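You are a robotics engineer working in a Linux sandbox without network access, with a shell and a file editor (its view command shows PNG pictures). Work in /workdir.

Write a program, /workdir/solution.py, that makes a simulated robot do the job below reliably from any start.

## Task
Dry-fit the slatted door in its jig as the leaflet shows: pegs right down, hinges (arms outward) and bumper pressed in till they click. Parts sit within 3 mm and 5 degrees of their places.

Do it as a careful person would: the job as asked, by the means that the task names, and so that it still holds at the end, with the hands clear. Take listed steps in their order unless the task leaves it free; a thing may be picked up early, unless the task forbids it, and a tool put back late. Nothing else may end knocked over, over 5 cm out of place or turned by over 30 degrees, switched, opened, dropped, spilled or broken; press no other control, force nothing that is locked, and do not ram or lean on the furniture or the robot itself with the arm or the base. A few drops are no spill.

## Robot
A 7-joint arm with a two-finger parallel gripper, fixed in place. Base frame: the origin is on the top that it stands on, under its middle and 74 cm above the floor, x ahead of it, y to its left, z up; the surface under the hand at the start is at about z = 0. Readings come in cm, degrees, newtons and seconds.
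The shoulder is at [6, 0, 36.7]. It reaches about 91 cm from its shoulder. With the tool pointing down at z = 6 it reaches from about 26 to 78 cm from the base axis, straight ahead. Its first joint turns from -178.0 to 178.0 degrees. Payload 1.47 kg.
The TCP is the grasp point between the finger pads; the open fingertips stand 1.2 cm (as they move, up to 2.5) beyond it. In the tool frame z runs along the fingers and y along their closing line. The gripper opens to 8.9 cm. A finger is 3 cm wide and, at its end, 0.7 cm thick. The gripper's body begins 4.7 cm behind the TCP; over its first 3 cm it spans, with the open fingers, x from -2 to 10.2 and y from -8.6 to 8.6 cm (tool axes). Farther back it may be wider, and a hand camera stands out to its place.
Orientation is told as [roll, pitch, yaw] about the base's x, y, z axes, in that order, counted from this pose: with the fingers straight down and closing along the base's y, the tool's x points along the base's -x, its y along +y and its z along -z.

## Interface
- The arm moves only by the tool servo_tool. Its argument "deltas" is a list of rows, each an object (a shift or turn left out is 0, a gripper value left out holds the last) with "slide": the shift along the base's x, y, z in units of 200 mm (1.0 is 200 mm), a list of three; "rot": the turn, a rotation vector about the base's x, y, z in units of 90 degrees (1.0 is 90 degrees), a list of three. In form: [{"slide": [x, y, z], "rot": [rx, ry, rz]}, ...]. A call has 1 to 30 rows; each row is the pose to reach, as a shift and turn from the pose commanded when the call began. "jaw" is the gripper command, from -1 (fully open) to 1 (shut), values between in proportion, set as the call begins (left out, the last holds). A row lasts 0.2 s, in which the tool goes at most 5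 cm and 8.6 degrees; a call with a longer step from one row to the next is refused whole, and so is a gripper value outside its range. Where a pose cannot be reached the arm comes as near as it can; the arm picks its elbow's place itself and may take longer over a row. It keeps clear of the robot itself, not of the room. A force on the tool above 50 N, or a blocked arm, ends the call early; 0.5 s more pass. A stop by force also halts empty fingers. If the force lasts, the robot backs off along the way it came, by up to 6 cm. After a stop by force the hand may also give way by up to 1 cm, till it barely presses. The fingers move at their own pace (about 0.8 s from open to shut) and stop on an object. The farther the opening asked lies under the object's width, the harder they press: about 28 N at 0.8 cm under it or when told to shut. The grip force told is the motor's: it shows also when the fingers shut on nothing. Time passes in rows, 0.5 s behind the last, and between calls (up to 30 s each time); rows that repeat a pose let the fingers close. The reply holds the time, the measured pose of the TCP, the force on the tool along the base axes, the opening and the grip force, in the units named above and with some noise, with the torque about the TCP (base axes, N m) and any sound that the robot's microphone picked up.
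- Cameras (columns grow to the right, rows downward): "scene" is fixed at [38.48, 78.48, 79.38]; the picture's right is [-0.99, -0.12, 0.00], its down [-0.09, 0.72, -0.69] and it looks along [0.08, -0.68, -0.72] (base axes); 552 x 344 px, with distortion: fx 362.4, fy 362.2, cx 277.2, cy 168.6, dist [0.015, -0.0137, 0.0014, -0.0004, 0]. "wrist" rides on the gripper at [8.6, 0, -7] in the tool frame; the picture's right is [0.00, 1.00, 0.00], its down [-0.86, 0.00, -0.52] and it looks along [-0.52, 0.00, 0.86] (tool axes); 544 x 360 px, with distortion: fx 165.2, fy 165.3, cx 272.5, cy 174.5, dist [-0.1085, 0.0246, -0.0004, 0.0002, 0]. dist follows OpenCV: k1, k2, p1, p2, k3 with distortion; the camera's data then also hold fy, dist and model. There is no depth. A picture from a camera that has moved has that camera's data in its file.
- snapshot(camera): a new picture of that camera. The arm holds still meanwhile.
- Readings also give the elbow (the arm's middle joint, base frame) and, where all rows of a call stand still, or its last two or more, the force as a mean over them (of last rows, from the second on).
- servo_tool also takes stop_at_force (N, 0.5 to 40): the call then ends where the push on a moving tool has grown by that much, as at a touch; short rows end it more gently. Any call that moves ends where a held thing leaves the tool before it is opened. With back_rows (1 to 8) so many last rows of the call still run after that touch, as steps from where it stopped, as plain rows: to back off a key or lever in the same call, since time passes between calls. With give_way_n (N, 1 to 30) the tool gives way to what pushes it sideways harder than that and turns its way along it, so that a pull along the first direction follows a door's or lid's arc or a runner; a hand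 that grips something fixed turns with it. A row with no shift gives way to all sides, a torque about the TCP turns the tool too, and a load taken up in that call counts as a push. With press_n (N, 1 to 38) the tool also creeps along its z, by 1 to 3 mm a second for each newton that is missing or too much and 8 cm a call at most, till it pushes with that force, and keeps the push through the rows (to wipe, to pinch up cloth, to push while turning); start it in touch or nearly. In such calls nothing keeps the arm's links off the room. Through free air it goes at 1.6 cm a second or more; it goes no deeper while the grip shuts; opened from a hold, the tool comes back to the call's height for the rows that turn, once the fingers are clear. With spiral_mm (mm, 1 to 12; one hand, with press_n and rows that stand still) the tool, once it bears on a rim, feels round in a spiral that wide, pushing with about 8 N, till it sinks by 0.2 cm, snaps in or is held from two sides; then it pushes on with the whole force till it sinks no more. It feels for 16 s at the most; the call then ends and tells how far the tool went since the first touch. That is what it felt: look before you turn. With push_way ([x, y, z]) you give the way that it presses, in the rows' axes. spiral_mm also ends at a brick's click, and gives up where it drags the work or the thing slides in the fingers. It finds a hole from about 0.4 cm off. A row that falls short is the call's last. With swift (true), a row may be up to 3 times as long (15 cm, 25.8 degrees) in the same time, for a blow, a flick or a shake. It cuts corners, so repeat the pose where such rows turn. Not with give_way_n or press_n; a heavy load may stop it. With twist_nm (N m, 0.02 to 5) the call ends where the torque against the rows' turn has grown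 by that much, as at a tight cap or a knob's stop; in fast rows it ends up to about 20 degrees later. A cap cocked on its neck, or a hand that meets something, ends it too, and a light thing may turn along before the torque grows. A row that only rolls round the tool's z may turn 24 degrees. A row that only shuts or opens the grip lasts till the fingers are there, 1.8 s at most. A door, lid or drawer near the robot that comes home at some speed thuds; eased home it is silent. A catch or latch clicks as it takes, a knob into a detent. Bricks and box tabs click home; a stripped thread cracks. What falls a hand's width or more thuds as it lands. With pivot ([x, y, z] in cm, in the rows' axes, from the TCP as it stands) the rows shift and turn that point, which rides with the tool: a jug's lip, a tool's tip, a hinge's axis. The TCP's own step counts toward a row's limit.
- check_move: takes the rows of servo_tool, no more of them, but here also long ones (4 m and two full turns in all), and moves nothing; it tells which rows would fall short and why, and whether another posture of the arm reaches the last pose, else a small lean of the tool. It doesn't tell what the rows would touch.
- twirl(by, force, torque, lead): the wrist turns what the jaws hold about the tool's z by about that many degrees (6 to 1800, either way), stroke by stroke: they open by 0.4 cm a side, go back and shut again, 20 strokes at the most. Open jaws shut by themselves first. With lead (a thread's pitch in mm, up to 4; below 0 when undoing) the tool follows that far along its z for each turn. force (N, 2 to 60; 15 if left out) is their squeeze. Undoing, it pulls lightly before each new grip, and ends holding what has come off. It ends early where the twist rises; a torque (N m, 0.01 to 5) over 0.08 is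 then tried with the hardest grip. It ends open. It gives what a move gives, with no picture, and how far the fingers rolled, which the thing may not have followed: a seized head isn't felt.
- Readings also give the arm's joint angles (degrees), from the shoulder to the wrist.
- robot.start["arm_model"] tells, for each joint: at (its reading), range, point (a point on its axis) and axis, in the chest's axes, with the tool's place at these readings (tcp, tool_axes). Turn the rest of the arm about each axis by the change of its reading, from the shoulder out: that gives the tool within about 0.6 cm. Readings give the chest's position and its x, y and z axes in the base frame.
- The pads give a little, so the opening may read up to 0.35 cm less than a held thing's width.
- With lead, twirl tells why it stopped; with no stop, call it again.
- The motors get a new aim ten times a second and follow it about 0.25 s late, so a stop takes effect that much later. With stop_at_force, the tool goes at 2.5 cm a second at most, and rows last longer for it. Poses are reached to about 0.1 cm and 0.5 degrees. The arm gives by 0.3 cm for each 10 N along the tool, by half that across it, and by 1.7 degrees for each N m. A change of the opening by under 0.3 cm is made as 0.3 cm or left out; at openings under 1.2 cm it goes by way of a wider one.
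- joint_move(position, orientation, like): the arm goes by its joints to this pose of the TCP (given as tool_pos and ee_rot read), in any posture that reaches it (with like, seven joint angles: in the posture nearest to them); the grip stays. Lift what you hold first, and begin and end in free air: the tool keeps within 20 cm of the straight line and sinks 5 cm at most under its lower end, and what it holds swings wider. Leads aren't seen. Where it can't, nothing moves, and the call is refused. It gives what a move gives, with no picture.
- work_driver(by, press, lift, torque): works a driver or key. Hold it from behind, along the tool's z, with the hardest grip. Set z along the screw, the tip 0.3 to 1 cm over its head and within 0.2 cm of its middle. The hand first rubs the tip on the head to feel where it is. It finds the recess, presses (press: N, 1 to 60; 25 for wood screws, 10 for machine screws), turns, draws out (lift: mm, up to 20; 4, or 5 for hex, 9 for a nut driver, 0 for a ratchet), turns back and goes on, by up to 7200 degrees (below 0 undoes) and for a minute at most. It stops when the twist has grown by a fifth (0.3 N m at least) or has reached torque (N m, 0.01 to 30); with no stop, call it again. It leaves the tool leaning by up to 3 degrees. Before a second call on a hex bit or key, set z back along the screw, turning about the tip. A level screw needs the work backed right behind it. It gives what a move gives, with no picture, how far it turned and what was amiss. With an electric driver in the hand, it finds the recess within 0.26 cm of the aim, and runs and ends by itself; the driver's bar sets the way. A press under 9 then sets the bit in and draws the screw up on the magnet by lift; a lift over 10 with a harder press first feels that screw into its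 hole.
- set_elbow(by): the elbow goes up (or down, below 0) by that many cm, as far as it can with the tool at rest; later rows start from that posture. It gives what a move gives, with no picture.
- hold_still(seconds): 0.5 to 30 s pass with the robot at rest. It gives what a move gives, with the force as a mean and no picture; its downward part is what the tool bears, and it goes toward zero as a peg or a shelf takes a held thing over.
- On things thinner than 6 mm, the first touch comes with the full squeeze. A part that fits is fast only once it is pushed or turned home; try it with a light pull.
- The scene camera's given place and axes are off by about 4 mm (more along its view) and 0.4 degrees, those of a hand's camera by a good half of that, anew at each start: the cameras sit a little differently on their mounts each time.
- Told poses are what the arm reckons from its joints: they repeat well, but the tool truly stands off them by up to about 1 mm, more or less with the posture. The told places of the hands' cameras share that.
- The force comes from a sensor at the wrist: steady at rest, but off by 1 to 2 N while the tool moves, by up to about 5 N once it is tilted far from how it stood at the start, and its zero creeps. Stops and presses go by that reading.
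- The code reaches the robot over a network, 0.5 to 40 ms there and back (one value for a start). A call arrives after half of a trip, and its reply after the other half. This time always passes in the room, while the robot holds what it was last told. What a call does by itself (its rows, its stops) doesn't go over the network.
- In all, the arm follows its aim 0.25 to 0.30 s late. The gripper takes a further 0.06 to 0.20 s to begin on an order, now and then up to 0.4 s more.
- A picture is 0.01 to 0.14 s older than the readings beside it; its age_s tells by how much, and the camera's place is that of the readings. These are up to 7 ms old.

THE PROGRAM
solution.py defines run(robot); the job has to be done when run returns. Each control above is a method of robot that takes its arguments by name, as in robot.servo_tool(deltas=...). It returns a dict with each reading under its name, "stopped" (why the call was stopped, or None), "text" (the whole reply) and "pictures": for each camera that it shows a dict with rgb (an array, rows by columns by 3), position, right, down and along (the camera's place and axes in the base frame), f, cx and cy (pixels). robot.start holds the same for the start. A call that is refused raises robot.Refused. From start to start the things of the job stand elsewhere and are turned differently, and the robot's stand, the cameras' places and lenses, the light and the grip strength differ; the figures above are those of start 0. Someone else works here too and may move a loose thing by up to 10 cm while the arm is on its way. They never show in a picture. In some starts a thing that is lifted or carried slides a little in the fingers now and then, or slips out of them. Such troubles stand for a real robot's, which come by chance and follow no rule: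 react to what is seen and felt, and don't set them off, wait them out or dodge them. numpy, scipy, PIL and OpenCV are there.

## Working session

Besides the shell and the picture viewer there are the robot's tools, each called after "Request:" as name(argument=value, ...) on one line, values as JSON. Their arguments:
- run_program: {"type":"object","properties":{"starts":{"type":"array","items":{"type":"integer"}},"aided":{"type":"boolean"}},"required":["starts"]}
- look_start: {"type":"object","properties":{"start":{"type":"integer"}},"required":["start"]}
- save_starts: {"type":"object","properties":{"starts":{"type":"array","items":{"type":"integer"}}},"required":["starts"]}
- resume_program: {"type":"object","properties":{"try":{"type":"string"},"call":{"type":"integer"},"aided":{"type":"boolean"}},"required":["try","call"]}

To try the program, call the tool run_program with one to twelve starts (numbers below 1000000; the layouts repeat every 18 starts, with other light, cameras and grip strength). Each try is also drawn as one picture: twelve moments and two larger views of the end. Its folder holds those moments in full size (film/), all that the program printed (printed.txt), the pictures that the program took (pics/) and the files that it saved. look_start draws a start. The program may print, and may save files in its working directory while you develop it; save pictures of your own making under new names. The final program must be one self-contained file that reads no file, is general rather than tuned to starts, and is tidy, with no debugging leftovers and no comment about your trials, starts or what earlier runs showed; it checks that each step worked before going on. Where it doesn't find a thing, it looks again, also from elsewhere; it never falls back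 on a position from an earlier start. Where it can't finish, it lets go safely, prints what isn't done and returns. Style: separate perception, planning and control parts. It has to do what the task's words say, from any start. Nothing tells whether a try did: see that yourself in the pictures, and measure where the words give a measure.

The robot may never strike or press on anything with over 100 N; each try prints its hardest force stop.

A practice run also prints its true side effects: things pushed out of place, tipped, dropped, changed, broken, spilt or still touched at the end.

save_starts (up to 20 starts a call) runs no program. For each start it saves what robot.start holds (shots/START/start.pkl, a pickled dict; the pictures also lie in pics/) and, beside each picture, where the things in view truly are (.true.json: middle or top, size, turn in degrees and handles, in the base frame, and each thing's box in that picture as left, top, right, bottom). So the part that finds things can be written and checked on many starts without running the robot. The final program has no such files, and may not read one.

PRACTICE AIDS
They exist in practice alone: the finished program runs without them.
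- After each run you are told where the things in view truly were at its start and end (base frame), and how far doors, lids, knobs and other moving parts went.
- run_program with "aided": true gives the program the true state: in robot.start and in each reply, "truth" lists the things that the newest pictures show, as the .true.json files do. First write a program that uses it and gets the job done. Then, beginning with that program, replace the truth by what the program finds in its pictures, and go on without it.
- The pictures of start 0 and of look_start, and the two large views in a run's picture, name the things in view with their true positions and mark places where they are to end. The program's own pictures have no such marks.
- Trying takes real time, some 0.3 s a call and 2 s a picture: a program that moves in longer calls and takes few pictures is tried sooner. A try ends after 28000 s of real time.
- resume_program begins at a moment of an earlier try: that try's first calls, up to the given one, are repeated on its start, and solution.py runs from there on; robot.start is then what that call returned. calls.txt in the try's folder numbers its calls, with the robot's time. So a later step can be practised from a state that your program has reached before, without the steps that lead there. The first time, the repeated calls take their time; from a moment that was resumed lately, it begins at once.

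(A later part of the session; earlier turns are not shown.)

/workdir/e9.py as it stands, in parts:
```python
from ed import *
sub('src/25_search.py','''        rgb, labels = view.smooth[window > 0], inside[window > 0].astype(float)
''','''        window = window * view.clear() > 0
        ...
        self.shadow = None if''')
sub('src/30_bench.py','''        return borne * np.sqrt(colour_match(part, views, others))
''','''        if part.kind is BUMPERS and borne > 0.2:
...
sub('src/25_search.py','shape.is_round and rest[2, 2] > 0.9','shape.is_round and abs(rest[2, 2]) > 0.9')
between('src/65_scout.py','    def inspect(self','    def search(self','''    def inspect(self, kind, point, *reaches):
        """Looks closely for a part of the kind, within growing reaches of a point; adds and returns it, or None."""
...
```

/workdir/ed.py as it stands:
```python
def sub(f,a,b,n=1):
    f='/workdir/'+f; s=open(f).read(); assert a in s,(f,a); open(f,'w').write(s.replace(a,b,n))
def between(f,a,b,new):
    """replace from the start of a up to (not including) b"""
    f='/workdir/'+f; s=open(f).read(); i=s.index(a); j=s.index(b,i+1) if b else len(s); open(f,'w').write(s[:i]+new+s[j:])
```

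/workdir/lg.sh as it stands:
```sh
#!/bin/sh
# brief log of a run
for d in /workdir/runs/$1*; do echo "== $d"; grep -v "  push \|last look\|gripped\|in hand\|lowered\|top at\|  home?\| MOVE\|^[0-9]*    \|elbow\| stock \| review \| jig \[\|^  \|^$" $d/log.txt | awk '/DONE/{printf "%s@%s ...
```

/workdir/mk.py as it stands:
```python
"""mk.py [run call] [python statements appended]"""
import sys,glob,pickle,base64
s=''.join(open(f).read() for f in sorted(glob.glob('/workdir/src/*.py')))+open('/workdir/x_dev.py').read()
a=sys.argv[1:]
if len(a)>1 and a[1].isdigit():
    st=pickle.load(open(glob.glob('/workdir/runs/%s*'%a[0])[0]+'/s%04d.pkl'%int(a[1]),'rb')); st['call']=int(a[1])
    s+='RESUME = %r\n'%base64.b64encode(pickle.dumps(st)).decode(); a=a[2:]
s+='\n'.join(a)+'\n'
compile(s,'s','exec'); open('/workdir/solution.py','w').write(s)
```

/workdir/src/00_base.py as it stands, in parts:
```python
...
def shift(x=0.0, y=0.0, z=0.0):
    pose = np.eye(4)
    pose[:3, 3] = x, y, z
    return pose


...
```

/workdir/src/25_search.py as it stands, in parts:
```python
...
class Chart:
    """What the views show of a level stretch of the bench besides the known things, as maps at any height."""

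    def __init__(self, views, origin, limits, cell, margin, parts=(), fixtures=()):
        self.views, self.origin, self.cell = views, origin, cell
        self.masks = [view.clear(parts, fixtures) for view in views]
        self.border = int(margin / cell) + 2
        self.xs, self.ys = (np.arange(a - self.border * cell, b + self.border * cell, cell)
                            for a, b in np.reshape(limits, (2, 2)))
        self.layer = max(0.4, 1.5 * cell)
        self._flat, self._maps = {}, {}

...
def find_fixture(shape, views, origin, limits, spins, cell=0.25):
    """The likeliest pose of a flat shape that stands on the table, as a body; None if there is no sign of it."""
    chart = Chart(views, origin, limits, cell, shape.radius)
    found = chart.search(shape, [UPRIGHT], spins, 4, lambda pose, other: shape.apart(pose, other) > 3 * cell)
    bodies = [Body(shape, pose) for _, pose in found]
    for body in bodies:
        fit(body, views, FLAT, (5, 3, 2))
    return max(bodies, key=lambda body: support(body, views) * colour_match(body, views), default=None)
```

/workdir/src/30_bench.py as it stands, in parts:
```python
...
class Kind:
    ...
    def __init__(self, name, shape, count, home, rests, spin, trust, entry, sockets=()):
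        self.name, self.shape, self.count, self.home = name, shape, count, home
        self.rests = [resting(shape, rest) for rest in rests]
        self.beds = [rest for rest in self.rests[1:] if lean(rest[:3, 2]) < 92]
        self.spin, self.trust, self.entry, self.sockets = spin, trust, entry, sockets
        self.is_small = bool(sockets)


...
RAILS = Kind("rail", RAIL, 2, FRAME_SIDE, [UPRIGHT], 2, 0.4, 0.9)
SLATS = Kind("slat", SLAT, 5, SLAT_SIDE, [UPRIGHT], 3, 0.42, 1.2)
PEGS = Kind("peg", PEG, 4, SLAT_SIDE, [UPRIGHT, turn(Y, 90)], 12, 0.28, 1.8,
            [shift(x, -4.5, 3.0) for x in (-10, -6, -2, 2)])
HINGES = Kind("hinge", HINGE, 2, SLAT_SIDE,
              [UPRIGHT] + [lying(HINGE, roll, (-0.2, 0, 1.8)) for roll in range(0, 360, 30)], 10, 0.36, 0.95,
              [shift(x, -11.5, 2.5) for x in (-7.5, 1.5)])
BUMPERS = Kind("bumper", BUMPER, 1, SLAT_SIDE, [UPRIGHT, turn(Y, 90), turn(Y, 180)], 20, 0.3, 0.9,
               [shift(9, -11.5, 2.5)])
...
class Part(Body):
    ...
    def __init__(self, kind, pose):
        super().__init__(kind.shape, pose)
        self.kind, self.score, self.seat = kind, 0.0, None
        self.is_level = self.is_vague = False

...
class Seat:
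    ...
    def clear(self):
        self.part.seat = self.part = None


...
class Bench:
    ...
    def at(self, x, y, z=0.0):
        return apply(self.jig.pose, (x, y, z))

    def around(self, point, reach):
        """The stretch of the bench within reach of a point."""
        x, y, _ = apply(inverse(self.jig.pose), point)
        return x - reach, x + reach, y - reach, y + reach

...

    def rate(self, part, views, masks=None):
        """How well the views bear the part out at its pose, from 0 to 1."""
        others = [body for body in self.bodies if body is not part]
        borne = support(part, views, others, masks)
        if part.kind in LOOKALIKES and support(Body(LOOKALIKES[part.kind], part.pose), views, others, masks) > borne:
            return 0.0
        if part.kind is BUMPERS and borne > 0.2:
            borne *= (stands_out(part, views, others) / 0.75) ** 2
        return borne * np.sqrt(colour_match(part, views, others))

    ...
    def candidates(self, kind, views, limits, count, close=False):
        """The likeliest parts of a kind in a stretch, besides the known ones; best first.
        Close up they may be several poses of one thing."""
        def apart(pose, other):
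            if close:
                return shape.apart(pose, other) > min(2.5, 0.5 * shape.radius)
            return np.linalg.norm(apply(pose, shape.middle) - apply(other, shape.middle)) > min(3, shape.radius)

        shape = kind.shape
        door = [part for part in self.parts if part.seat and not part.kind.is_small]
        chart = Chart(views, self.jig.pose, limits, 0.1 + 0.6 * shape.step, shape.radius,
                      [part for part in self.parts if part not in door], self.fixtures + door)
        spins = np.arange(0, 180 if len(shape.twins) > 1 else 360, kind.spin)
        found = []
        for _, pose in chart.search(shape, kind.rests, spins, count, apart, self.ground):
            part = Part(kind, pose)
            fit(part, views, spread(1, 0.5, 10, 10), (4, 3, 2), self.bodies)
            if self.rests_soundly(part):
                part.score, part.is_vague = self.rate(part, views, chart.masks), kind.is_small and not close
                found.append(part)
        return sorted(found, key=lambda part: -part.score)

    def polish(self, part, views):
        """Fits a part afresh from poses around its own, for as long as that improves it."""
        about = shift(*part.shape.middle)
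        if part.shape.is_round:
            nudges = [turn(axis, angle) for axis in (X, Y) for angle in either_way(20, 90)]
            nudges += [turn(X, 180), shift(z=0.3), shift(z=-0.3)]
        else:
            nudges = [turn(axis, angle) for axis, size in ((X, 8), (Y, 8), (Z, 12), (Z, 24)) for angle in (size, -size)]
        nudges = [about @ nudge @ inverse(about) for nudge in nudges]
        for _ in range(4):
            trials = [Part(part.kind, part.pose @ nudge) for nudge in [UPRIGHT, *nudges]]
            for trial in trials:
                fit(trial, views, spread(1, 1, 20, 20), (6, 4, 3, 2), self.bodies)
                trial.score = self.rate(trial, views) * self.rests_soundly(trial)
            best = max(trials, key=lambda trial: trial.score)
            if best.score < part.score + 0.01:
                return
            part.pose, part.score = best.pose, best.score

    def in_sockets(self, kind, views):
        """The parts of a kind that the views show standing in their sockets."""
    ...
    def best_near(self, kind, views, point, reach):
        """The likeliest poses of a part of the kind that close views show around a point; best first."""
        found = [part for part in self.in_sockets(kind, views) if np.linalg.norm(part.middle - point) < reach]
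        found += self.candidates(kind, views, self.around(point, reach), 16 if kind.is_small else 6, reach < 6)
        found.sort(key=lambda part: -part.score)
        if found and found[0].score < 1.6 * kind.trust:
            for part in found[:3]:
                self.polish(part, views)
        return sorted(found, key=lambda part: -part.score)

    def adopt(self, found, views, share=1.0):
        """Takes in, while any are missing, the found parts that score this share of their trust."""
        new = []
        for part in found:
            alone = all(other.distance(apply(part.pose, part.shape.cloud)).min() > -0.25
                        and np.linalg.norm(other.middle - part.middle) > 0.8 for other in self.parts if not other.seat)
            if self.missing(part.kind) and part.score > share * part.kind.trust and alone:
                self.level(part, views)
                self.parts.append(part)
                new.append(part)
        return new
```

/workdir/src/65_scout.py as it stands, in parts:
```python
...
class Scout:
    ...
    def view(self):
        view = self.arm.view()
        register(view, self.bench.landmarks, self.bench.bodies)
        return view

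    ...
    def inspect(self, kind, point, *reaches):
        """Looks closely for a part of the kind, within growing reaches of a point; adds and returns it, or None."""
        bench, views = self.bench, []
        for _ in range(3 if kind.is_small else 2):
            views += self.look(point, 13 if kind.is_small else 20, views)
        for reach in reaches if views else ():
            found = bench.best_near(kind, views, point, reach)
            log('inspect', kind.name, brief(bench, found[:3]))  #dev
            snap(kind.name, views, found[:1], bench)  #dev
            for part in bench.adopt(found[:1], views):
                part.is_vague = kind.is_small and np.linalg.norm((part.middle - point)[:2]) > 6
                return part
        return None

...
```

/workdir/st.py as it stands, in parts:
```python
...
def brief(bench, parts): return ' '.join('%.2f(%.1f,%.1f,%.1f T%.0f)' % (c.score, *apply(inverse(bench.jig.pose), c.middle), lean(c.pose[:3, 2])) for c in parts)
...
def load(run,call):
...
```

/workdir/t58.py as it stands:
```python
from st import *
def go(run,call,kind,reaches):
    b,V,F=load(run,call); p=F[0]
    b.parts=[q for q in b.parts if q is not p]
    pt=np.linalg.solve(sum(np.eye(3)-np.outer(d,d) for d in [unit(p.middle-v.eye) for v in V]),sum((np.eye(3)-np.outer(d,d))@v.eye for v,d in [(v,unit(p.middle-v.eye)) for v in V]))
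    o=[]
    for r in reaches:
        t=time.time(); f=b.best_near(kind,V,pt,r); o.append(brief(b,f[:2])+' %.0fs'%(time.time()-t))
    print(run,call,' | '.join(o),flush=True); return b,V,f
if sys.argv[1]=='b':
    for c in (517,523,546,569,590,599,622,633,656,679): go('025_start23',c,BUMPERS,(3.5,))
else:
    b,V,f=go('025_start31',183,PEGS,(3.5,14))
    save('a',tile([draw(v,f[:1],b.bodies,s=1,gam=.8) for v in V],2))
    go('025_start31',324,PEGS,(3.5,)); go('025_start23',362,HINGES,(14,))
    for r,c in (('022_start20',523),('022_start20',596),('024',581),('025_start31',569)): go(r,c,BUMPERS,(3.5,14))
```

```bash
cd /workdir && python3 - <<'E'
from ed import *
between('src/30_bench.py','''        found = [part for part in self.in_sockets(kind, views) if np.linalg.norm(part.middle - point) < reach]''','''    def adopt(''','''        held = [part for part in self.in_sockets(kind, views) if np.linalg.norm(part.middle - point) < reach]
        found = self.candidates(kind, views, self.around(point, reach), 16 if kind.is_small else 6, reach < 6)
        if all(part.score < 1.6 * kind.trust for part in held + found):
            for part in found[:3]:
                self.polish(part, views)
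        return sorted(held + found, key=lambda part: -part.score)

''')
sub('src/65_scout.py','''                part.is_vague = kind.is_small and np.linalg.norm((part.middle - point)[:2]) > 6
''','')
E
python3 t58.py p; cat x_dev.py | head -90; sed -n 25,40p runs/025_start31/log.txt | cut -c1-160; sed -n 130,140p runs/022_start20/log.txt | cut -c1-160
```

```text
025_start31 183 0.62(-8.3,-13.5,5.8 T179) 0.48(-8.3,-13.5,3.8 T1) 4s | 0.48(-8.3,-13.5,5.7 T1) 0.16(-9.4,-13.7,3.8 T0) 1s
025_start31 324 0.47(-11.4,-11.9,4.3 T90) 0.47(-11.4,-11.9,4.3 T90) 4s
025_start23 362 0.27(-43.1,11.0,2.2 T110) 4s
022_start20 523 0.59(39.4,-21.0,0.7 T85) 0.23(39.9,-21.1,0.8 T174) 1s | 0.33(39.7,-21.1,0.6 T162) 0.16(41.4,-21.0,0.8 T9) 6s
022_start20 596 0.84(18.2,0.6,2.1 T1) 0.43(18.1,0.6,2.3 T178) 1s | 0.84(18.2,0.6,2.1 T1) 0.14(17.0,2.1,1.5 T90) 1s
024 581 0.54(37.0,-20.8,0.7 T86) 0.53(37.0,-20.8,0.7 T87) 9s | 0.53(37.0,-20.8,0.7 T85) 0.16(49.1,-32.1,0.8 T90) 6s
025_start31 569 0.61(37.0,-15.4,1.9 T93) 0.25(37.8,-15.8,1.9 T91) 1s | 0.36(37.4,-15.6,1.7 T179) 0.24(36.4,-15.2,1.6 T10) 6s
np.set_printoptions(suppress=True, linewidth=200)
import time as _time, traceback as _tb, warnings as _w
_w.simplefilter('ignore')
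SKIP = (); MAXSET = 4
_log = []; _state = {'n': 0, 'call': 0}
def log(*a):
    with open('log.txt', 'a') as f: print(_state['call'], *a, file=f)
    if a[0] == 'SETBACK':
        _state['n'] += 1
        if _state['n'] > MAXSET: raise RuntimeError('too many setbacks')
def ps(p): return '[%.2f %.2f %.2f | %.1f %.1f %.1f]' % (*p[:3, 3], *Rotation.from_matrix(p[:3, :3]).as_euler('xyz', degrees=True))
def brief(bench, parts): return ' '.join('%.2f(%.1f,%.1f,%.1f T%.0f)' % (c.score, *apply(inverse(bench.jig.pose), c.middle), lean(c.pose[:3, 2])) for c in parts)
def extra(arm):
    return [l[:160] for l in arm.reply['text'].split('\n') if l.split(':')[0] not in ('time','tool_pos','ee_rot','contact_force','mean force','torque','grip_width','finger_force','joint angles','elbow','chest position','chest axes') and not l.startswith('joints allow') and not l.startswith('truth')]
def trace(options, n, arm):
    with open('trace.txt', 'a') as f: print(_state['call'], n, options, ps(arm.aim), arm.reply['tool_pos'], arm.force, arm.opening, arm.joints, extra(arm), file=f)
def report(scout):
    b = scout.bench
    log('jig', ps(b.jig.pose), 'mount', ps(scout.arm.mounts['wrist'].pose), [ps(inverse(b.jig.pose) @ x.pose) for x in b.boards])
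    for k in KINDS: log('  ', k.name, brief(b, [p for p in b.parts if p.kind is k]))
def snap(name, views, parts, bench):
    ims = []
    for v in views:
        im = cv2.resize((255 * (v.rgb / 255.) ** .8).astype(np.uint8), None, fx=2, fy=2, interpolation=cv2.INTER_CUBIC)
        for b in parts:
            px = v.outline(b, bench.bodies)[1]
            for u in ((px + .5) * 2 - .5).round().astype(int): im[u[1]:u[1] + 2, u[0]:u[0] + 2] = (0, 255, 0)
        if parts and parts[0].kind.is_small:
            im = cv2.getRectSubPix(im, (300, 300), tuple(np.clip(v.pixels(parts[0].middle) * 2, 0, (1087, 719)).round()))
        ims.append(im[::-1, ::-1, ::-1])
    if ims: cv2.imwrite('s%04d_%s.jpg' % (_state['call'], name.replace(' ', '_')), np.hstack(ims))
    import pickle
    with open('s%04d.pkl' % _state['call'], 'wb') as f:
        pickle.dump(dict(name=name, call=_state['call'], views=[dict(call=v.call, drift=v.drift, tool=v.tool, opening=v.opening) for v in views], mount=_state['mount'].pose, grey=_state['mount'].grey, jig=bench.jig.pose,
                         boards=[(x.shape is SLAT_BOARD, x.pose) for x in bench.boards], parts=[(p.kind.name, p.pose, p.seat and bench.seats.index(p.seat), p.is_level) for p in bench.parts], focus=[(p.kind.name, p.pose) for p in parts]), f)
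class _Counted:
    def __init__(self, robot): self._r, self.start, self.Refused = robot, robot.start, robot.Refused
    def __getattr__(self, name):
        def call(**k):
            _state['call'] += 1
            return getattr(self._r, name)(**k)
        return call
_view = Arm.view
def _view2(self, *a, **k):
    v = _view(self, *a, **k); v.call = _state['call']; _state['mount'] = self.mounts['wrist']; v.opening = self.opening; return v
Arm.view = _view2
RESUME = None
_survey = Scout.survey
def _resume(self):
    if RESUME is None: return _survey(self)
    import pickle, base64
    s = pickle.loads(base64.b64decode(RESUME)); b = self.bench; m = self.arm.mounts['wrist']
    m.pose, m.grey = s['mount'], s['grey']
    b.jig = Body(JIG, s['jig']); b.origin = s['jig']; b.boards = [Body(SLAT_BOARD if k else FRAME_BOARD, p) for k, p in s['boards']]
    K = {k.name: k for k in KINDS}
    for n, p, seat, lev in s['parts']:
        q = Part(K[n], p); q.is_level = lev; q.is_vague = q.kind.is_small and seat is None and not lev; b.parts.append(q)
        if seat is not None: q.seat = b.seats[seat]; q.seat.part = q
    _state['call'] = s['call']; _state['mount'] = m
Scout.survey = _resume
_run = run
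def run(robot):
    t = _time.time(); c = _time.process_time()
    try: _run(_Counted(robot))
    except Exception: print(_tb.format_exc()[-120:]); log(_tb.format_exc())
    print('calls', _state['call'], 'real %.0f cpu %.0f' % (_time.time() - t, _time.process_time() - c), 'setbacks', open('log.txt').read().count('SETBACK'))
54   lowered True [-0.02 -0.02 0.04 | 0.3 0.2 -0.1] [ 0.4 -0.3  1. ] [-0.08, 0.24, 0.08]
58   home? bumper stile 0.77 True [0.01 -0.04 -0.01 | 0.0 0.0 -0.1] 0.05
58 DONE 1 bumper stile 114.8
58 MOVE rail 0.76 [-36.34 6.47 4.40 | 180.0 0.0 -86.6]
61 last look rail 0.91 moved 0.01 0.1
63 gripped 4.48 of 4.50 [ 0.06 -0.1   0.62] off 0.06 0.14
65 SETBACK the rail slipped out
73 inspect rail 0.89(-36.9,4.6,2.2 T0) 0.40(-36.9,7.6,2.2 T2) 0.35(-36.9,1.6,2.2 T1) 0.27(-35.7,4.5,2.1 T8) 0.24(-35.9,4.7,2.1 T9) 0.14(-36.1,6.9,2.4 T2)
73 MOVE rail 0.76 [-36.86 4.57 4.41 | 180.0 -0.0 -90.1]
76 last look rail 0.92 moved 0.04 0.0
78 gripped 4.51 of 4.50 [ 0.09 -0.1   0.59] off 0.02 0.15
82 in hand 0.90 [0.01 0.04 -0.03 | 0.0 -0.2 -0.0] drift 0.06 0.03 jig 0.61
84   lowered True [-0.02 0.07 0.56 | -0.3 -0.4 0.2] [-0.7 -0.2  1.1] [-0.13, -0.01, -0.07]
85   spiral -0.02 [-0.62 -0.94  6.36] stopped in row 5: it sank and bears again, or is h
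89   home? rail 0.86 True [0.08 0.05 -0.00 | -0.0 -0.0 -0.5] 0.18
89 DONE 2 rail 175.2
278 MOVE slat 0.76 [25.07 7.21 4.10 | 180.0 0.0 -89.9]
281 last look slat 0.45 moved 0.12 0.1
283 gripped 2.01 of 2.00 [ 0.21  0.31 -0.24] off 0.08 0.17
285 SETBACK the slat slipped out
293 inspect slat 0.51(1.8,-3.5,3.7 T7) 0.40(-5.9,-4.1,2.9 T6) 0.32(-6.7,-4.4,3.0 T3) 0.32(4.1,-3.3,3.6 T2) 0.27(-0.0,-4.1,3.2 T0) 0.25(-4.8,-4.3,4.2 T5)
293 MOVE slat 0.62 [1.60 -3.41 5.97 | -177.8 6.0 -175.7]
296 last look slat 0.74 moved 0.06 3.1
298 gripped 2.01 of 2.00 [-0.15  0.18 -0.31] off 0.03 0.33
301 in hand 0.67 [-0.02 0.02 0.01 | 0.0 0.8 0.4] drift 0.11 0.04 jig 0.46
303   lowered True [-0.02 0.00 0.10 | 0.1 0.2 0.2] [-0.4  0.3 -0.5] [0.0, -0.04, -0.02]
307   home? slat 0.69 False [0.11 0.01 0.01 | -0.0 -0.7 0.1] 0.15
```

```bash
cd /workdir && python3 - <<'E'
from ed import *
sub('src/25_search.py','''    def __init__(self, views, origin, limits, cell, margin, parts=(), fixtures=()):
        self.views, self.origin, self.cell = views, origin, cell
        self.masks = [view.clear(parts, fixtures) for view in views]
''','''    def __init__(self, views, masks, origin, limits, cell, margin):
        self.views, self.masks, self.origin, self.cell = views, masks, origin, cell
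''')
sub('src/25_search.py','Chart(views, origin, limits, cell, shape.radius)','Chart(views, [view.clear() for view in views], origin, limits, cell, shape.radius)')
between('src/30_bench.py','''        door = [part for part in self.parts if part.seat and''','''        spins =''','''        chart = Chart(views, self.masks(views), self.jig.pose, limits, 0.1 + 0.6 * shape.step, shape.radius)
''')
sub('src/30_bench.py','''    def rate(self,''','''    def masks(self, views):
        """For each view, the pixels that the known things do not explain. Something may lie on the door."""
        door = [part for part in self.parts if part.seat and not part.kind.is_small]
        return [view.clear([part for part in self.parts if part not in door], self.fixtures + door) for view in views]

    def rate(self,''')
sub('src/30_bench.py','''        about = shift(*part.shape.middle)
''','''        about, masks = shift(*part.shape.middle), self.masks(views)
''')
sub('src/30_bench.py','self.rate(trial, views) * self','self.rate(trial, views, masks) * self')
E
cat > t59.py <<'E'
from st import *
exec(open('t58.py').read().split("if sys.argv")[0])
go('022_start20',293,SLATS,(14,))
# no slat there: pretend on a later state with seated slats
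for r in ('022_start20','025_start31'):
    for f in sorted(glob.glob('runs/%s/s*.pkl'%r)):
        s=pickle.load(open(f,'rb'))
        if s['name']=='check' and sum(p[0]=='slat' and p[2] is not None for p in s['parts'])==4:
            b,V,F=load(r,s['call']); F[0].seat=b.seats[12]
            for k in (SLATS,RAILS,PEGS,HINGES,BUMPERS):
                print(r,s['call'],k.name,len(V),brief(b,b.best_near(k,V,b.at(0,0,3),14)[:2]))
            break
E
python3 t59.py & (python3 t58.py p; python3 t58.py b); wait
```

```text
022_start20 293 0.64(1.9,-3.5,3.7 T7) 0.32(4.0,-3.3,4.1 T8) 2s
025_start31 183 0.53(-8.3,-13.5,5.8 T179) 0.41(-8.3,-13.5,3.8 T1) 4s | 0.48(-8.3,-13.5,5.7 T1) 0.16(-9.4,-13.7,3.8 T0) 1s
025_start31 324 0.39(-11.4,-11.9,4.3 T90) 0.38(-11.4,-11.9,4.3 T91) 3s
025_start23 362 0.27(-43.1,11.0,2.2 T110) 4s
022_start20 375 slat 1 0.36(0.1,8.4,3.1 T3) 0.26(0.1,-8.3,3.2 T2)
022_start20 375 rail 1 0.17(9.3,6.1,4.4 T3) 0.16(0.7,13.3,4.4 T22)
022_start20 375 peg 1 0.17(-5.7,9.5,4.6 T90) 0.14(1.5,-2.9,4.2 T69)
022_start20 375 hinge 1 0.19(5.5,0.4,3.8 T104) 0.15(5.3,8.2,6.4 T99)
022_start20 375 bumper 1 0.33(5.7,10.2,4.2 T18) 0.19(2.4,6.3,4.0 T173)
022_start20 523 0.59(39.4,-21.0,0.7 T85) 0.23(39.9,-21.1,0.8 T174) 1s | 0.33(39.7,-21.1,0.6 T162) 0.16(41.4,-21.0,0.8 T9) 7s
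022_start20 596 0.84(18.2,0.6,2.1 T1) 0.43(18.1,0.6,2.3 T178) 1s | 0.84(18.2,0.6,2.1 T1) 0.14(17.0,2.1,1.5 T90) 1s
024 581 0.54(37.0,-20.8,0.7 T86) 0.53(37.0,-20.8,0.7 T87) 9s | 0.53(37.0,-20.8,0.7 T85) 0.16(49.1,-32.1,0.8 T90) 6s
025_start31 569 0.61(37.0,-15.4,1.9 T93) 0.25(37.8,-15.8,1.9 T91) 1s | 0.29(37.4,-15.6,1.7 T179) 0.20(36.4,-15.2,1.6 T10) 6s
025_start23 517 0.13(54.0,-22.2,0.3 T87) 0.13(50.0,-22.5,0.5 T89) 6s
025_start23 523 0.51(39.9,-15.9,2.1 T77) 0.50(39.9,-15.9,2.1 T77) 9s
025_start23 546 0.55(-30.9,11.1,1.8 T89) 0.55(-30.9,11.2,1.8 T88) 10s
025_start23 569 0.59(-31.1,10.5,2.0 T81) 0.43(-31.3,10.9,1.7 T165) 7s
025_start23 590 0.12(52.1,-22.4,0.9 T173) 0.12(47.5,-22.5,0.7 T178) 4s
025_start23 599 0.19(27.5,18.5,1.0 T102) 0.17(26.3,16.3,2.0 T176) 4s
025_start23 622 0.48(-31.2,10.4,2.1 T92) 0.43(-31.1,10.5,1.7 T34) 11s
025_start23 633 0.49(-31.2,10.5,2.0 T96) 0.37(-31.3,10.9,1.9 T178) 1s
025_start23 656 0.46(-30.7,11.0,2.1 T95) 0.44(-30.7,11.0,2.0 T97) 9s
025_start23 679 0.52(-30.8,10.9,2.0 T95) 0.31(-30.5,10.6,2.3 T170) 1s
```

```bash
cd /workdir && python3 mk.py 'MAXSET=8'
```

```text
(no output)
```

Request:
run_program(starts=[41,25,21,22])

```text
start 41: the program ran to its end; ended at 2103 s after 861 calls; force stops 1, the hardest at 53 N; side effects: door bumper on the floor; picture: runs/026_start41/film.png
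truly, at the start (base frame, cm): door jig middle [30.0, -24.0, 1.4], turned 90.0 degrees; hinge stile middle [27.9, -52.4, 2.1], turned 89.0 degrees; bumper stile middle [28.0, -44.4, 2.1], turned 89.0 degrees; half-lap rail middle [25.7, -60.2, 2.1], turned 179.0 degrees; half-lap rail middle [26.7, -68.1, 2.1], turned -10.0 degrees; walnut slat middle [22.8, -4.0, 1.8], turned 180.0 degrees; walnut slat middle [22.8, 1.0, 1.8], turned 180.0 degrees; walnut slat middle [22.8, 6.0, 1.8], turned 180.0 degrees; walnut slat middle [22.8, 11.0, 1.8], turned 180.0 degrees; walnut slat middle [22.8, 16.0, 1.8], turned 180.0 degrees; corner peg middle [34.5, -4.0, 3.0], turned 90.0 degrees; corner peg middle [34.5, 0.0, 3.0], turned 90.0 degrees; corner peg middle [34.5, 4.0, 3.0], turned 90.0 degrees; corner peg middle [34.5, 8.0, 3.0], turned 90.0 degrees; press-in hinge middle [48.4, -4.9, 2.2], turned 0.0 degrees; press-in hinge middle [41.5, 7.7, 4.5], turned 90.0 degrees
truly, at the end (base frame, cm): door jig middle [30.0, -24.0, 1.4], turned 90.0 degrees; hinge stile middle [30.0, -33.5, 3.0], turned 90.0 degrees; bumper stile middle [30.0, -14.5, 3.0], turned 90.0 degrees; half-lap rail middle [16.2, -24.0, 3.0], turned 90.0 degrees; half-lap rail middle [43.7, -24.1, 3.0], turned -90.0 degrees; walnut slat middle [38.3, -24.1, 3.3], turned -90.0 degrees; walnut slat middle [34.1, -24.1, 3.3], turned -90.0 degrees; walnut slat middle [30.0, -24.0, 3.3], turned -90.0 degrees; walnut slat middle [25.8, -24.0, 3.3], turned -90.0 degrees; walnut slat middle [21.7, -24.0, 3.3], turned -90.0 degrees; corner peg middle [16.2, -33.5, 3.9], turned 90.0 degrees; corner peg middle [43.7, -33.5, 3.9], turned 90.0 degrees; corner peg middle [43.7, -14.5, 3.9], turned 91.0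 degrees; press-in hinge middle [37.8, -34.0, 5.9], turned 90.0 degrees; press-in hinge middle [22.2, -34.0, 5.9], turned 90.0 degrees; frame parts board middle [27.8, -56.0, 0.6], turned 89.0 degrees
oo many setbacks')
                             ^^^^^^^^^^^^^^^^^^^^^^^^^^^^^^^^^^^^^^^
RuntimeError: too many setbacks

calls 861 real 2718 cpu 262 setbacks 10

start 25: the program ran to its end; ended at 1010 s after 507 calls; force stops 0; side effects: none; picture: runs/026_start25/film.png
truly, at the start (base frame, cm): door jig middle [48.8, 7.8, 1.4], turned 135.0 degrees; hinge stile middle [68.2, -13.8, 2.1], turned 132.0 degrees; bumper stile middle [62.9, -7.9, 2.1], turned 132.0 degrees; half-lap rail middle [72.0, -21.0, 2.1], turned -138.0 degrees; half-lap rail middle [77.0, -26.5, 2.1], turned -138.0 degrees; walnut slat middle [29.6, 16.8, 1.8], turned -135.0 degrees; walnut slat middle [26.0, 20.4, 1.8], turned -135.0 degrees; walnut slat middle [22.5, 23.9, 1.8], turned -135.0 degrees; walnut slat middle [19.0, 27.4, 1.8], turned -135.0 degrees; walnut slat middle [15.4, 31.0, 1.8], turned -135.0 degrees; corner peg middle [37.8, 25.1, 3.0], turned 135.0 degrees; corner peg middle [35.0, 27.9, 3.0], turned 135.0 degrees; corner peg middle [32.2, 30.8, 3.0], turned 135.0 degrees; corner peg middle [29.4, 33.6, 3.0], turned 135.0 degrees; press-in hinge middle [40.9, 32.0, 4.5], turned 135.0 degrees; press-in hinge middle [34.5, 38.3, 4.5], turned 135.0 degrees
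truly, at the end (base frame, cm): door jig middle [48.8, 7.8, 1.4], turned 135.0 degrees; hinge stile middle [55.6, 1.1, 3.0], turned 135.0 degrees; bumper stile middle [42.1, 14.5, 3.0], turned 135.0 degrees; half-lap rail middle [39.1, -2.0, 3.0], turned 135.0 degrees; half-lap rail middle [58.5, 17.6, 3.0], turned 135.0 degrees; walnut slat middle [54.7, 13.7, 3.3], turned -45.0 degrees; walnut slat middle [51.8, 10.7, 3.3], turned -45.0 degrees; walnut slat middle [48.8, 7.8, 3.3], turned -45.0 degrees; walnut slat middle [45.8, 4.9, 3.3], turned 135.0 degrees; walnut slat middle [42.9, 1.9, 3.3], turned 135.0 degrees; corner peg middle [65.2, 10.8, 3.9], turned 150.0 degrees; corner peg middle [51.8, 24.2, 3.9], turned 135.0 degrees; press-in hinge middle [50.4, -4.8, 5.9], turned 135.0 degrees; press-in hinge middle [61.4, 6.2, 5.9], turned 136.0 degrees; push-in bumper middle [36.7, 45.5, 1.0], turned 24.0 degrees; slat parts board middle [27.7, 29.1, 1.3], turned 135.0 degrees
Stopped, since a bumper could not be fitted. Not done: bumper.
calls 507 real 1827 cpu 60 setbacks 8

start 21: the program ran to its end; ended at 1055 s after 518 calls; force stops 0; side effects: none; picture: runs/026_start21/film.png
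truly, at the start (base frame, cm): door jig middle [48.8, 14.8, 1.4], turned 135.0 degrees; hinge stile middle [68.5, -6.2, 2.1], turned 134.0 degrees; bumper stile middle [62.9, -0.4, 2.1], turned 134.0 degrees; half-lap rail middle [72.4, -13.2, 2.1], turned -136.0 degrees; half-lap rail middle [79.8, -22.2, 1.8], turned -123.0 degrees; walnut slat middle [29.6, 23.9, 1.8], turned -135.0 degrees; walnut slat middle [26.0, 27.4, 1.8], turned -135.0 degrees; walnut slat middle [22.5, 31.0, 1.8], turned -135.0 degrees; walnut slat middle [19.0, 34.5, 1.8], turned -135.0 degrees; walnut slat middle [15.4, 38.0, 1.8], turned -135.0 degrees; corner peg middle [37.8, 32.2, 3.0], turned 135.0 degrees; corner peg middle [35.0, 35.0, 3.0], turned 135.0 degrees; corner peg middle [32.2, 37.8, 3.0], turned 135.0 degrees; corner peg middle [29.4, 40.7, 3.0], turned 135.0 degrees; press-in hinge middle [48.2, 41.7, 2.1], turned 47.0 degrees; press-in hinge middle [34.5, 45.4, 4.5], turned 135.0 degrees
truly, at the end (base frame, cm): door jig middle [48.8, 14.8, 1.4], turned 135.0 degrees; hinge stile middle [55.5, 8.1, 3.0], turned 135.0 degrees; bumper stile middle [42.1, 21.6, 3.0], turned 135.0 degrees; half-lap rail middle [39.1, 5.1, 3.0], turned 135.0 degrees; half-lap rail middle [58.5, 24.6, 3.0], turned 135.0 degrees; walnut slat middle [54.7, 20.7, 3.3], turned -45.0 degrees; walnut slat middle [51.7, 17.8, 3.3], turned -45.0 degrees; walnut slat middle [48.8, 14.9, 3.3], turned -45.0 degrees; walnut slat middle [45.9, 11.9, 3.3], turned -45.0 degrees; walnut slat middle [42.8, 8.9, 3.3], turned -45.0 degrees; corner peg middle [32.4, 11.8, 3.9], turned 150.0 degrees; corner peg middle [65.2, 17.8, 3.9], turned 135.0 degrees; corner peg middle [51.8, 31.3, 3.9], turned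 135.0 degrees; press-in hinge middle [61.4, 13.2, 5.9], turned 134.0 degrees; press-in hinge middle [50.3, 2.2, 5.9], turned 135.0 degrees; push-in bumper middle [41.6, 22.0, 4.0], turned 135.0 degrees
Done: the door is dry-fitted.
calls 518 real 1850 cpu 76 setbacks 0

start 22: the program ran to its end; ended at 1361 s after 621 calls; force stops 0; side effects: none; picture: runs/026_start22/film.png
truly, at the start (base frame, cm): door jig middle [52.3, 11.3, 1.4], turned 135.0 degrees; hinge stile middle [72.4, -8.1, 2.1], turned 135.0 degrees; bumper stile middle [66.8, -2.4, 2.1], turned 135.0 degrees; half-lap rail middle [76.5, -15.0, 2.1], turned -135.0 degrees; half-lap rail middle [81.8, -20.3, 2.1], turned -135.0 degrees; walnut slat middle [34.8, 20.2, 1.8], turned -147.0 degrees; walnut slat middle [29.6, 23.9, 1.8], turned -135.0 degrees; walnut slat middle [26.0, 27.4, 1.8], turned -135.0 degrees; walnut slat middle [22.5, 31.0, 1.8], turned -135.0 degrees; walnut slat middle [19.0, 34.5, 1.8], turned -135.0 degrees; corner peg middle [41.4, 28.6, 3.0], turned 135.0 degrees; corner peg middle [38.5, 31.5, 3.0], turned 135.0 degrees; corner peg middle [35.7, 34.3, 3.0], turned 135.0 degrees; corner peg middle [32.9, 37.1, 3.0], turned 135.0 degrees; press-in hinge middle [51.6, 37.9, 2.1], turned 18.0 degrees; press-in hinge middle [38.0, 41.9, 4.5], turned 135.0 degrees
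truly, at the end (base frame, cm): door jig middle [52.3, 11.3, 1.4], turned 135.0 degrees; hinge stile middle [59.0, 4.6, 3.0], turned 135.0 degrees; bumper stile middle [45.6, 18.0, 3.0], turned 135.0 degrees; half-lap rail middle [42.5, 1.6, 3.0], turned 135.0 degrees; half-lap rail middle [62.0, 21.1, 3.0], turned 135.0 degrees; walnut slat middle [58.2, 17.2, 3.3], turned 135.0 degrees; walnut slat middle [49.3, 8.4, 3.3], turned 135.0 degrees; walnut slat middle [46.5, 5.4, 3.3], turned -45.0 degrees; corner peg middle [35.8, 8.3, 3.9], turned 135.0 degrees; corner peg middle [68.8, 14.3, 3.9], turned 139.0 degrees; corner peg middle [55.3, 27.8, 3.9], turned 135.0 degrees; press-in hinge middle [64.9, 9.8, 5.9], turned 135.0 degrees; push-in bumper middle [31.2, 41.5, 2.0], turned -130.0 degrees; slat parts board middle [31.1, 32.5, 1.3], turned 135.0 degrees
oo many setbacks')
                             ^^^^^^^^^^^^^^^^^^^^^^^^^^^^^^^^^^^^^^^
RuntimeError: too many setbacks

calls 621 real 2197 cpu 160 setbacks 10
```

```bash
cd /workdir && ./lg.sh 026_start41 50; ./lg.sh 026_start25; ./lg.sh 026_start22
```

```text
== /workdir/runs/026_start41
0@47 1@62 
70   slid? 0.50 0.81 [0.02 0.00 0.38 | -0.0 0.3 0.1]
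2@77 (sp 0.04) 3@93 4@121 5@142 6@167 7@191 8@205 9@219 10@233 
241   slid? 0.49 0.67 [-0.04 0.03 0.37 | 0.0 0.7 0.1]
11@247 
253 SETBACK the slat is not as it was seen
[258 insp slat 0.66(40.0,7.2,1.6 T2)] 12@272 
310 SETBACK the hinge is not as it was seen
[319 insp hinge 0.55(-10.1,7.8,5.9 T0)] 13@334 [355 insp hinge 0.24(50.9,-25.0,2.2 T102)] [355 insp hinge 0.26(38.8,-23.7,1.9 T80)] [374 insp hinge 0.48(19.0,-18.4,2.1 T73)] 
374 TURN hinge 1.95 [18.38 -15.92 4.54 | -176.7 -18.3 -79.1] [-29.27 10.39 7.25 | 179.9 54.9 -30.0]
[402 insp hinge 0.56(-30.9,11.4,4.2 T1)] 14@428 [450 insp bumper 0.50(39.8,-16.1,2.0 T86)] 
450 TURN bumper 2.54 [39.82 -16.68 4.12 | -180.0 4.0 -84.3] [-30.75 11.61 4.06 | 180.0 0.1 103.1]
458 SETBACK the bumper slipped out
[468 insp bumper 0.08(38.2,-16.3,0.7 T91)] [468 insp bumper 0.12(25.6,-15.9,1.6 T165)] [487 insp bumper 0.15(49.8,-22.6,0.7 T177)] [496 insp bumper 0.24(28.8,16.7,0.9 T29)] 
497 travel trouble False None [ -9. -42. -48. 181. -49.  42. 172.] [ 72.   4.   0. 176.  95.   0. 156.]
501 travel trouble False None [ 79. -50. -60. 180. -60.  50. 175.] [ 72.   4.   0. 176.  95.   0. 156.]
504 travel trouble False None [ 32. -50. -34. 181. -34.  49. 176.] [ 72.   4.   0. 176.  95.   0. 156.]
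[524 insp bumper 0.18(15.5,14.2,0.5 T86)] 
525 travel trouble False None [ -0. -27. -46. 181. -48.  26. 153.] [  2.   2.   0. 178.  87.   0.  65.]
527 no swing [-25.57126809 -57.74302366   0.         177.21445773  -0.00234351  60.53392136 124.44232766] None
529 travel trouble True None [ 31.   6. -82. 181. -74.  -6. 173.] [  2.   2.   0. 178.  87.   0.  65.]
532 travel trouble True None [ 30.   4. -81. 181. -72.  -4. 172.] [  2.   2.   0. 178.  87.   0.  65.]
532 SETBACK the arm did not get there
[554 insp bumper 0.18(13.0,-14.1,3.1 T112)] [580 insp bumper 0.10(-56.0,-8.7,0.6 T25)] 
600 SETBACK no bumper is to be seen
655 SETBACK no bumper is to be seen
790 SETBACK no bumper is to be seen
804 travel trouble True None [  3.   3. -46. 181. -40.  -3. 176.] [ -6.   4.   0. 176.  73.   0. 101.]
806 no swing [-28.82970678 -48.55363457   0.         173.6566353   -0.0034721   54.90275916 151.18484457] None
808 travel trouble True None [ -1.   2. -42. 181. -37.  -3. 174.] [ -6.   4.   0. 176.  73.   0. 101.]
811 travel trouble True None [  4.   2. -47. 181. -37.  -3. 174.] [ -6.   4.   0. 176.  73.   0. 101.]
811 SETBACK the arm did not get there
861 SETBACK no bumper is to be seen
861 Traceback (most recent call last):
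<run_path>.Setback: no bumper is to be seen
During handling of the above exception, another exception occurred:
Traceback (most recent call last):
RuntimeError: too many setbacks

== /workdir/runs/026_start25
38   slid? 0.24 0.28 [-0.39 0.02 -0.00 | 0.0 0.1 0.5]
(sp 0.14) 
49 SETBACK the hinge stile is not as it was seen
[54 insp hinge stile 0.61(-9.5,2.9,3.3] 0@74 1@89 (sp 0.08) 2@104 3@127 (sp 1.61) 
141   slid? 0.34 0.55 [0.22 -0.01 0.02 | 0.0 6.0 -0.0]
(sp -0.20) 4@154 (sp -0.15) 5@185 (sp 1.62) 
207   slid? 0.35 0.50 [0.03 0.00 0.05 | -0.0 -12.2 -0.0]
(sp -0.18) 6@222 7@253 (sp 0.08) 8@268 (sp 0.02) 9@291 (sp 0.01) 10@318 (sp 0.00) 11@343 (sp -0.08) 12@366 13@402 14@434 [442 insp bumper 0.76(35.3,-18.0,1.2 T177)] 
442 SETBACK there is no way to take the bumper
[449 insp bumper 0.63(35.3,-18.0,1.0 T172)] 
449 SETBACK there is no way to take the bumper
[455 insp bumper 0.84(35.3,-17.9,1.2 T174)] 
455 SETBACK there is no way to take the bumper
[462 insp bumper 0.70(35.3,-18.0,1.1 T174)] 
462 SETBACK there is no way to take the bumper
[494 insp bumper 0.89(35.3,-18.1,1.2 T177)] 
494 SETBACK there is no way to take the bumper
[500 insp bumper 0.48(35.3,-18.1,0.6 T174)] 
500 SETBACK there is no way to take the bumper
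[506 insp bumper 0.79(35.3,-18.0,1.0 T173)] 
506 SETBACK there is no way to take the bumper

== /workdir/runs/026_start22
0@56 1@71 (sp -0.11) 2@89 
101 dragged [69.67 -21.11 5.75 | -179.9 -15.4 -18.3] [79.14 -24.14 5.74 | -179.9 -14.9 -18.2] [ 2.2 -1.4  5.5]
[107 insp rail 0.79(-34.7,5.9,2.0 T0)] 3@123 
132 SETBACK the peg slipped out
[142 insp peg 0.26(8.1,2.5,3.5 T39)] [142 insp peg 0.59(9.0,2.3,5.6 T0)] [149 insp peg 0.53(9.0,2.3,5.5 T0)] (sp 1.49) 
163   slid? 0.29 0.51 [-0.05 0.00 0.33 | 0.0 0.0 -0.0]
(sp -0.67) 4@177 5@205 6@231 7@255 
263   slid? 0.51 0.67 [0.02 0.05 0.34 | 0.0 -1.0 0.3]
(sp -0.29) 8@270 9@291 10@305 (sp 0.17) 11@320 12@343 
351 SETBACK the hinge slipped out
[361 insp hinge 0.52(31.1,-11.9,4.8 T16)] 13@392 [400 insp hinge 0.21(47.8,-23.6,1.7 T99)] [400 insp hinge 0.31(50.0,-28.7,2.4 T107)] [422 insp hinge 0.50(19.3,-18.3,1.9 T88)] 
422 TURN hinge 2.23 [22.96 -18.12 3.87 | 150.6 29.8 -42.7] [-28.27 7.06 7.44 | -179.9 -55.0 164.9]
[449 insp hinge 0.52(-30.6,8.6,4.3 T0)] 14@476 [496 insp bumper 0.62(39.9,-15.7,2.0 T84)] 
496 TURN bumper 3.20 [40.04 -16.29 4.18 | 180.0 -9.3 -80.1] [36.63 1.65 4.18 | -180.0 -15.0 -162.6]
505   slid? 0.34 0.52 [-0.82 0.00 0.39 | 0.0 12.0 -0.0]
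[517 insp bumper 0.61(36.7,1.8,2.0 T86)] 
517 TURN bumper 3.03 [38.67 2.42 3.98 | -180.0 -59.8 -162.0] [35.75 3.01 4.35 | -180.0 26.0 135.0]
522 SETBACK the bumper is not as it was seen
[531 insp bumper 0.10(33.2,-2.1,1.7 T85)] [531 insp bumper 0.15(35.4,-4.9,2.4 T82)] [550 insp bumper 0.49(36.3,-6.5,1.9 T84)] 
550 SETBACK there is no way to take the bumper
556 SETBACK there is no way to take the bumper
562 SETBACK there is no way to take the bumper
607 SETBACK there is no way to take the bumper
613 SETBACK there is no way to take the bumper
621 SETBACK there is no way to take the bumper
621 Traceback (most recent call last):
<run_path>.Setback: there is no way to take the bumper
During handling of the above exception, another exception occurred:
Traceback (most recent call last):
RuntimeError: too many setbacks
```

```bash
cd /workdir && grep -E "^(45[0-9]|46[0-2]) " runs/026_start41/log.txt | cut -c1-150; grep -E "^(45[3-9]) " runs/026_start41/trace.txt | cut -c1-260; grep -E "^(49[6-9]|50[0-9]|51[0-9]|52[0-3]) " runs/026_start22/log.txt | cut -c1-150;  grep -E "^(51[7-9]|52[0-3]) " runs/026_start22/trace.txt | cut -c1-220; ls runs/026_start22/s0[45]*.jpg | tail -14
```

```text
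450 inspect bumper 0.50(39.8,-16.1,2.0 T86) 0.23(39.7,-15.6,2.2 T174) 0.18(40.3,-16.7,0.6 T95)
450 TURN bumper 2.54 [39.82 -16.68 4.12 | -180.0 4.0 -84.3] [-30.75 11.61 4.06 | 180.0 0.1 103.1]
453 last look bumper 0.78 moved 0.11 1.5
456 gripped 1.52 of 1.56 [0.2  0.1  0.26] off 0.05 0.18
458 SETBACK the bumper slipped out
454 1 {'jaw': 0.44719101123595506} [46.96 15.91 9.11 | 180.0 4.1 5.7] [46.93, 15.88, 9.12] [0.18 0.24 0.12] 2.48 [ 53.7  26.8 -31.2 130.4  28.2  33.4  -5.5] ['stops so far: 2, the hardest at 53 N']
455 17 {'stop_at_force': 7} [46.57 15.88 4.06 | 179.8 4.7 4.3] [46.6, 15.91, 4.09] [0.1 0.2 0.3] 2.48 [ 50.2  34.9 -26.  128.4  35.8  28.6  -9.3] ['stops so far: 2, the hardest at 53 N']
456 1 {'jaw': 1.0} [46.57 15.88 4.06 | 179.8 4.7 4.3] [46.6, 15.91, 4.08] [0.2  0.1  0.26] 1.52 [ 50.2  34.9 -26.  128.4  35.9  28.6  -9.3] ['stops so far: 2, the hardest at 53 N']
457 3 {} [46.57 15.88 5.66 | 179.8 4.7 4.3] [46.57, 15.89, 5.68] [ 0.4  0.5 -0.1] 1.52 [ 51.6  32.3 -27.9 129.3  33.7  30.2  -7.7] ['stops so far: 2, the hardest at 53 N']
458 30 {} [33.84 -15.88 13.05 | 179.9 2.6 -72.7] [45.06, 12.26, 13.03] [0.2 0.1 0. ] 0.0 [ 59.8  17.3 -41.8 136.9  22.6  36.5   4.5] ['stops so far: 2, the hardest at 53 N', 'stopped in row 7: the held thing left the tool; the commanded pose is now the measure
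459 1 {'jaw': 0.44719101123595506} [45.06 12.26 13.03 | 180.0 4.6 -4.6] [45.06, 12.24, 13.03] [ 0.36  0.3  -0.03] 2.48 [ 59.8  17.3 -41.8 136.9  22.6  36.5   4.5] ['heard: thud', 'stops so far: 2, the hardest at 53 N']
496 inspect bumper 0.62(39.9,-15.7,2.0 T84) 0.22(40.1,-15.4,2.1 T80) 0.21(40.0,-15.6,2.0 T97)
496 TURN bumper 3.20 [40.04 -16.29 4.18 | 180.0 -9.3 -80.1] [36.63 1.65 4.18 | -180.0 -15.0 -162.6]
499 last look bumper 0.49 moved 0.09 0.9
502 gripped 1.51 of 1.56 [-0.3   0.    0.25] off 0.12 0.11
505   slid? 0.34 0.52 [-0.82 0.00 0.39 | 0.0 12.0 -0.0]
505 in hand 0.52 [-0.82 0.00 0.39 | 0.0 12.0 -0.0] drift 0.03 0.02 jig 0.00
507   lowered True [-0.06 -0.06 -0.48 | 0.1 -0.2 0.1] [-0.1  0.1  0.7] [0.01, -0.04, 0.0]
517 inspect bumper 0.61(36.7,1.8,2.0 T86) 0.33(36.9,1.9,1.9 T177) 0.31(36.6,2.0,1.8 T95)
517 TURN bumper 3.03 [38.67 2.42 3.98 | -180.0 -59.8 -162.0] [35.75 3.01 4.35 | -180.0 26.0 135.0]
522 last look bumper 0.01 moved 0.00 0.0
522 SETBACK the bumper is not as it was seen
518 5 {} [29.83 28.70 24.00 | 180.0 0.0 165.1] [29.81, 28.6, 24.07] [-0.2  0.1  0.4] 8.89 [  31.1  -12.2   19.   144.5    5.5   47.1 -119.1] []
520 6 {} [19.37 38.86 6.55 | 180.0 -59.7 -27.0] [19.37, 38.88, 6.58] [0.2 0.6 0.1] 8.89 [ 93.6  44.8   1.1 112.4 -50.8  73.6 160.4] []
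521 1 {'jaw': 0.020224719101123556} [19.37 38.86 6.55 | 180.0 -59.7 -27.0] [19.35, 38.87, 6.53] [0.33 0.5  0.05] 4.39 [ 93.6  44.9   1.1 112.5 -50.9  73.5 160.4] []
523 1 {'jaw': -1.0} [19.37 38.86 6.55 | 180.0 -59.7 -27.0] [19.35, 38.87, 6.53] [0.33 0.49 0.07] 8.84 [ 93.6  44.9   1.1 112.5 -50.9  73.5 160.4] []
runs/026_start22/s0435_held.jpg
runs/026_start22/s0449_hinge.jpg
runs/026_start22/s0453_last.jpg
runs/026_start22/s0459_held.jpg
runs/026_start22/s0465_check.jpg
runs/026_start22/s0496_bumper.jpg
runs/026_start22/s0499_last.jpg
runs/026_start22/s0505_held.jpg
runs/026_start22/s0517_bumper.jpg
runs/026_start22/s0522_last.jpg
runs/026_start22/s0531_bumper.jpg
runs/026_start22/s0550_bumper.jpg
runs/026_start22/s0556_bumper.jpg
runs/026_start22/s0562_bumper.jpg
```

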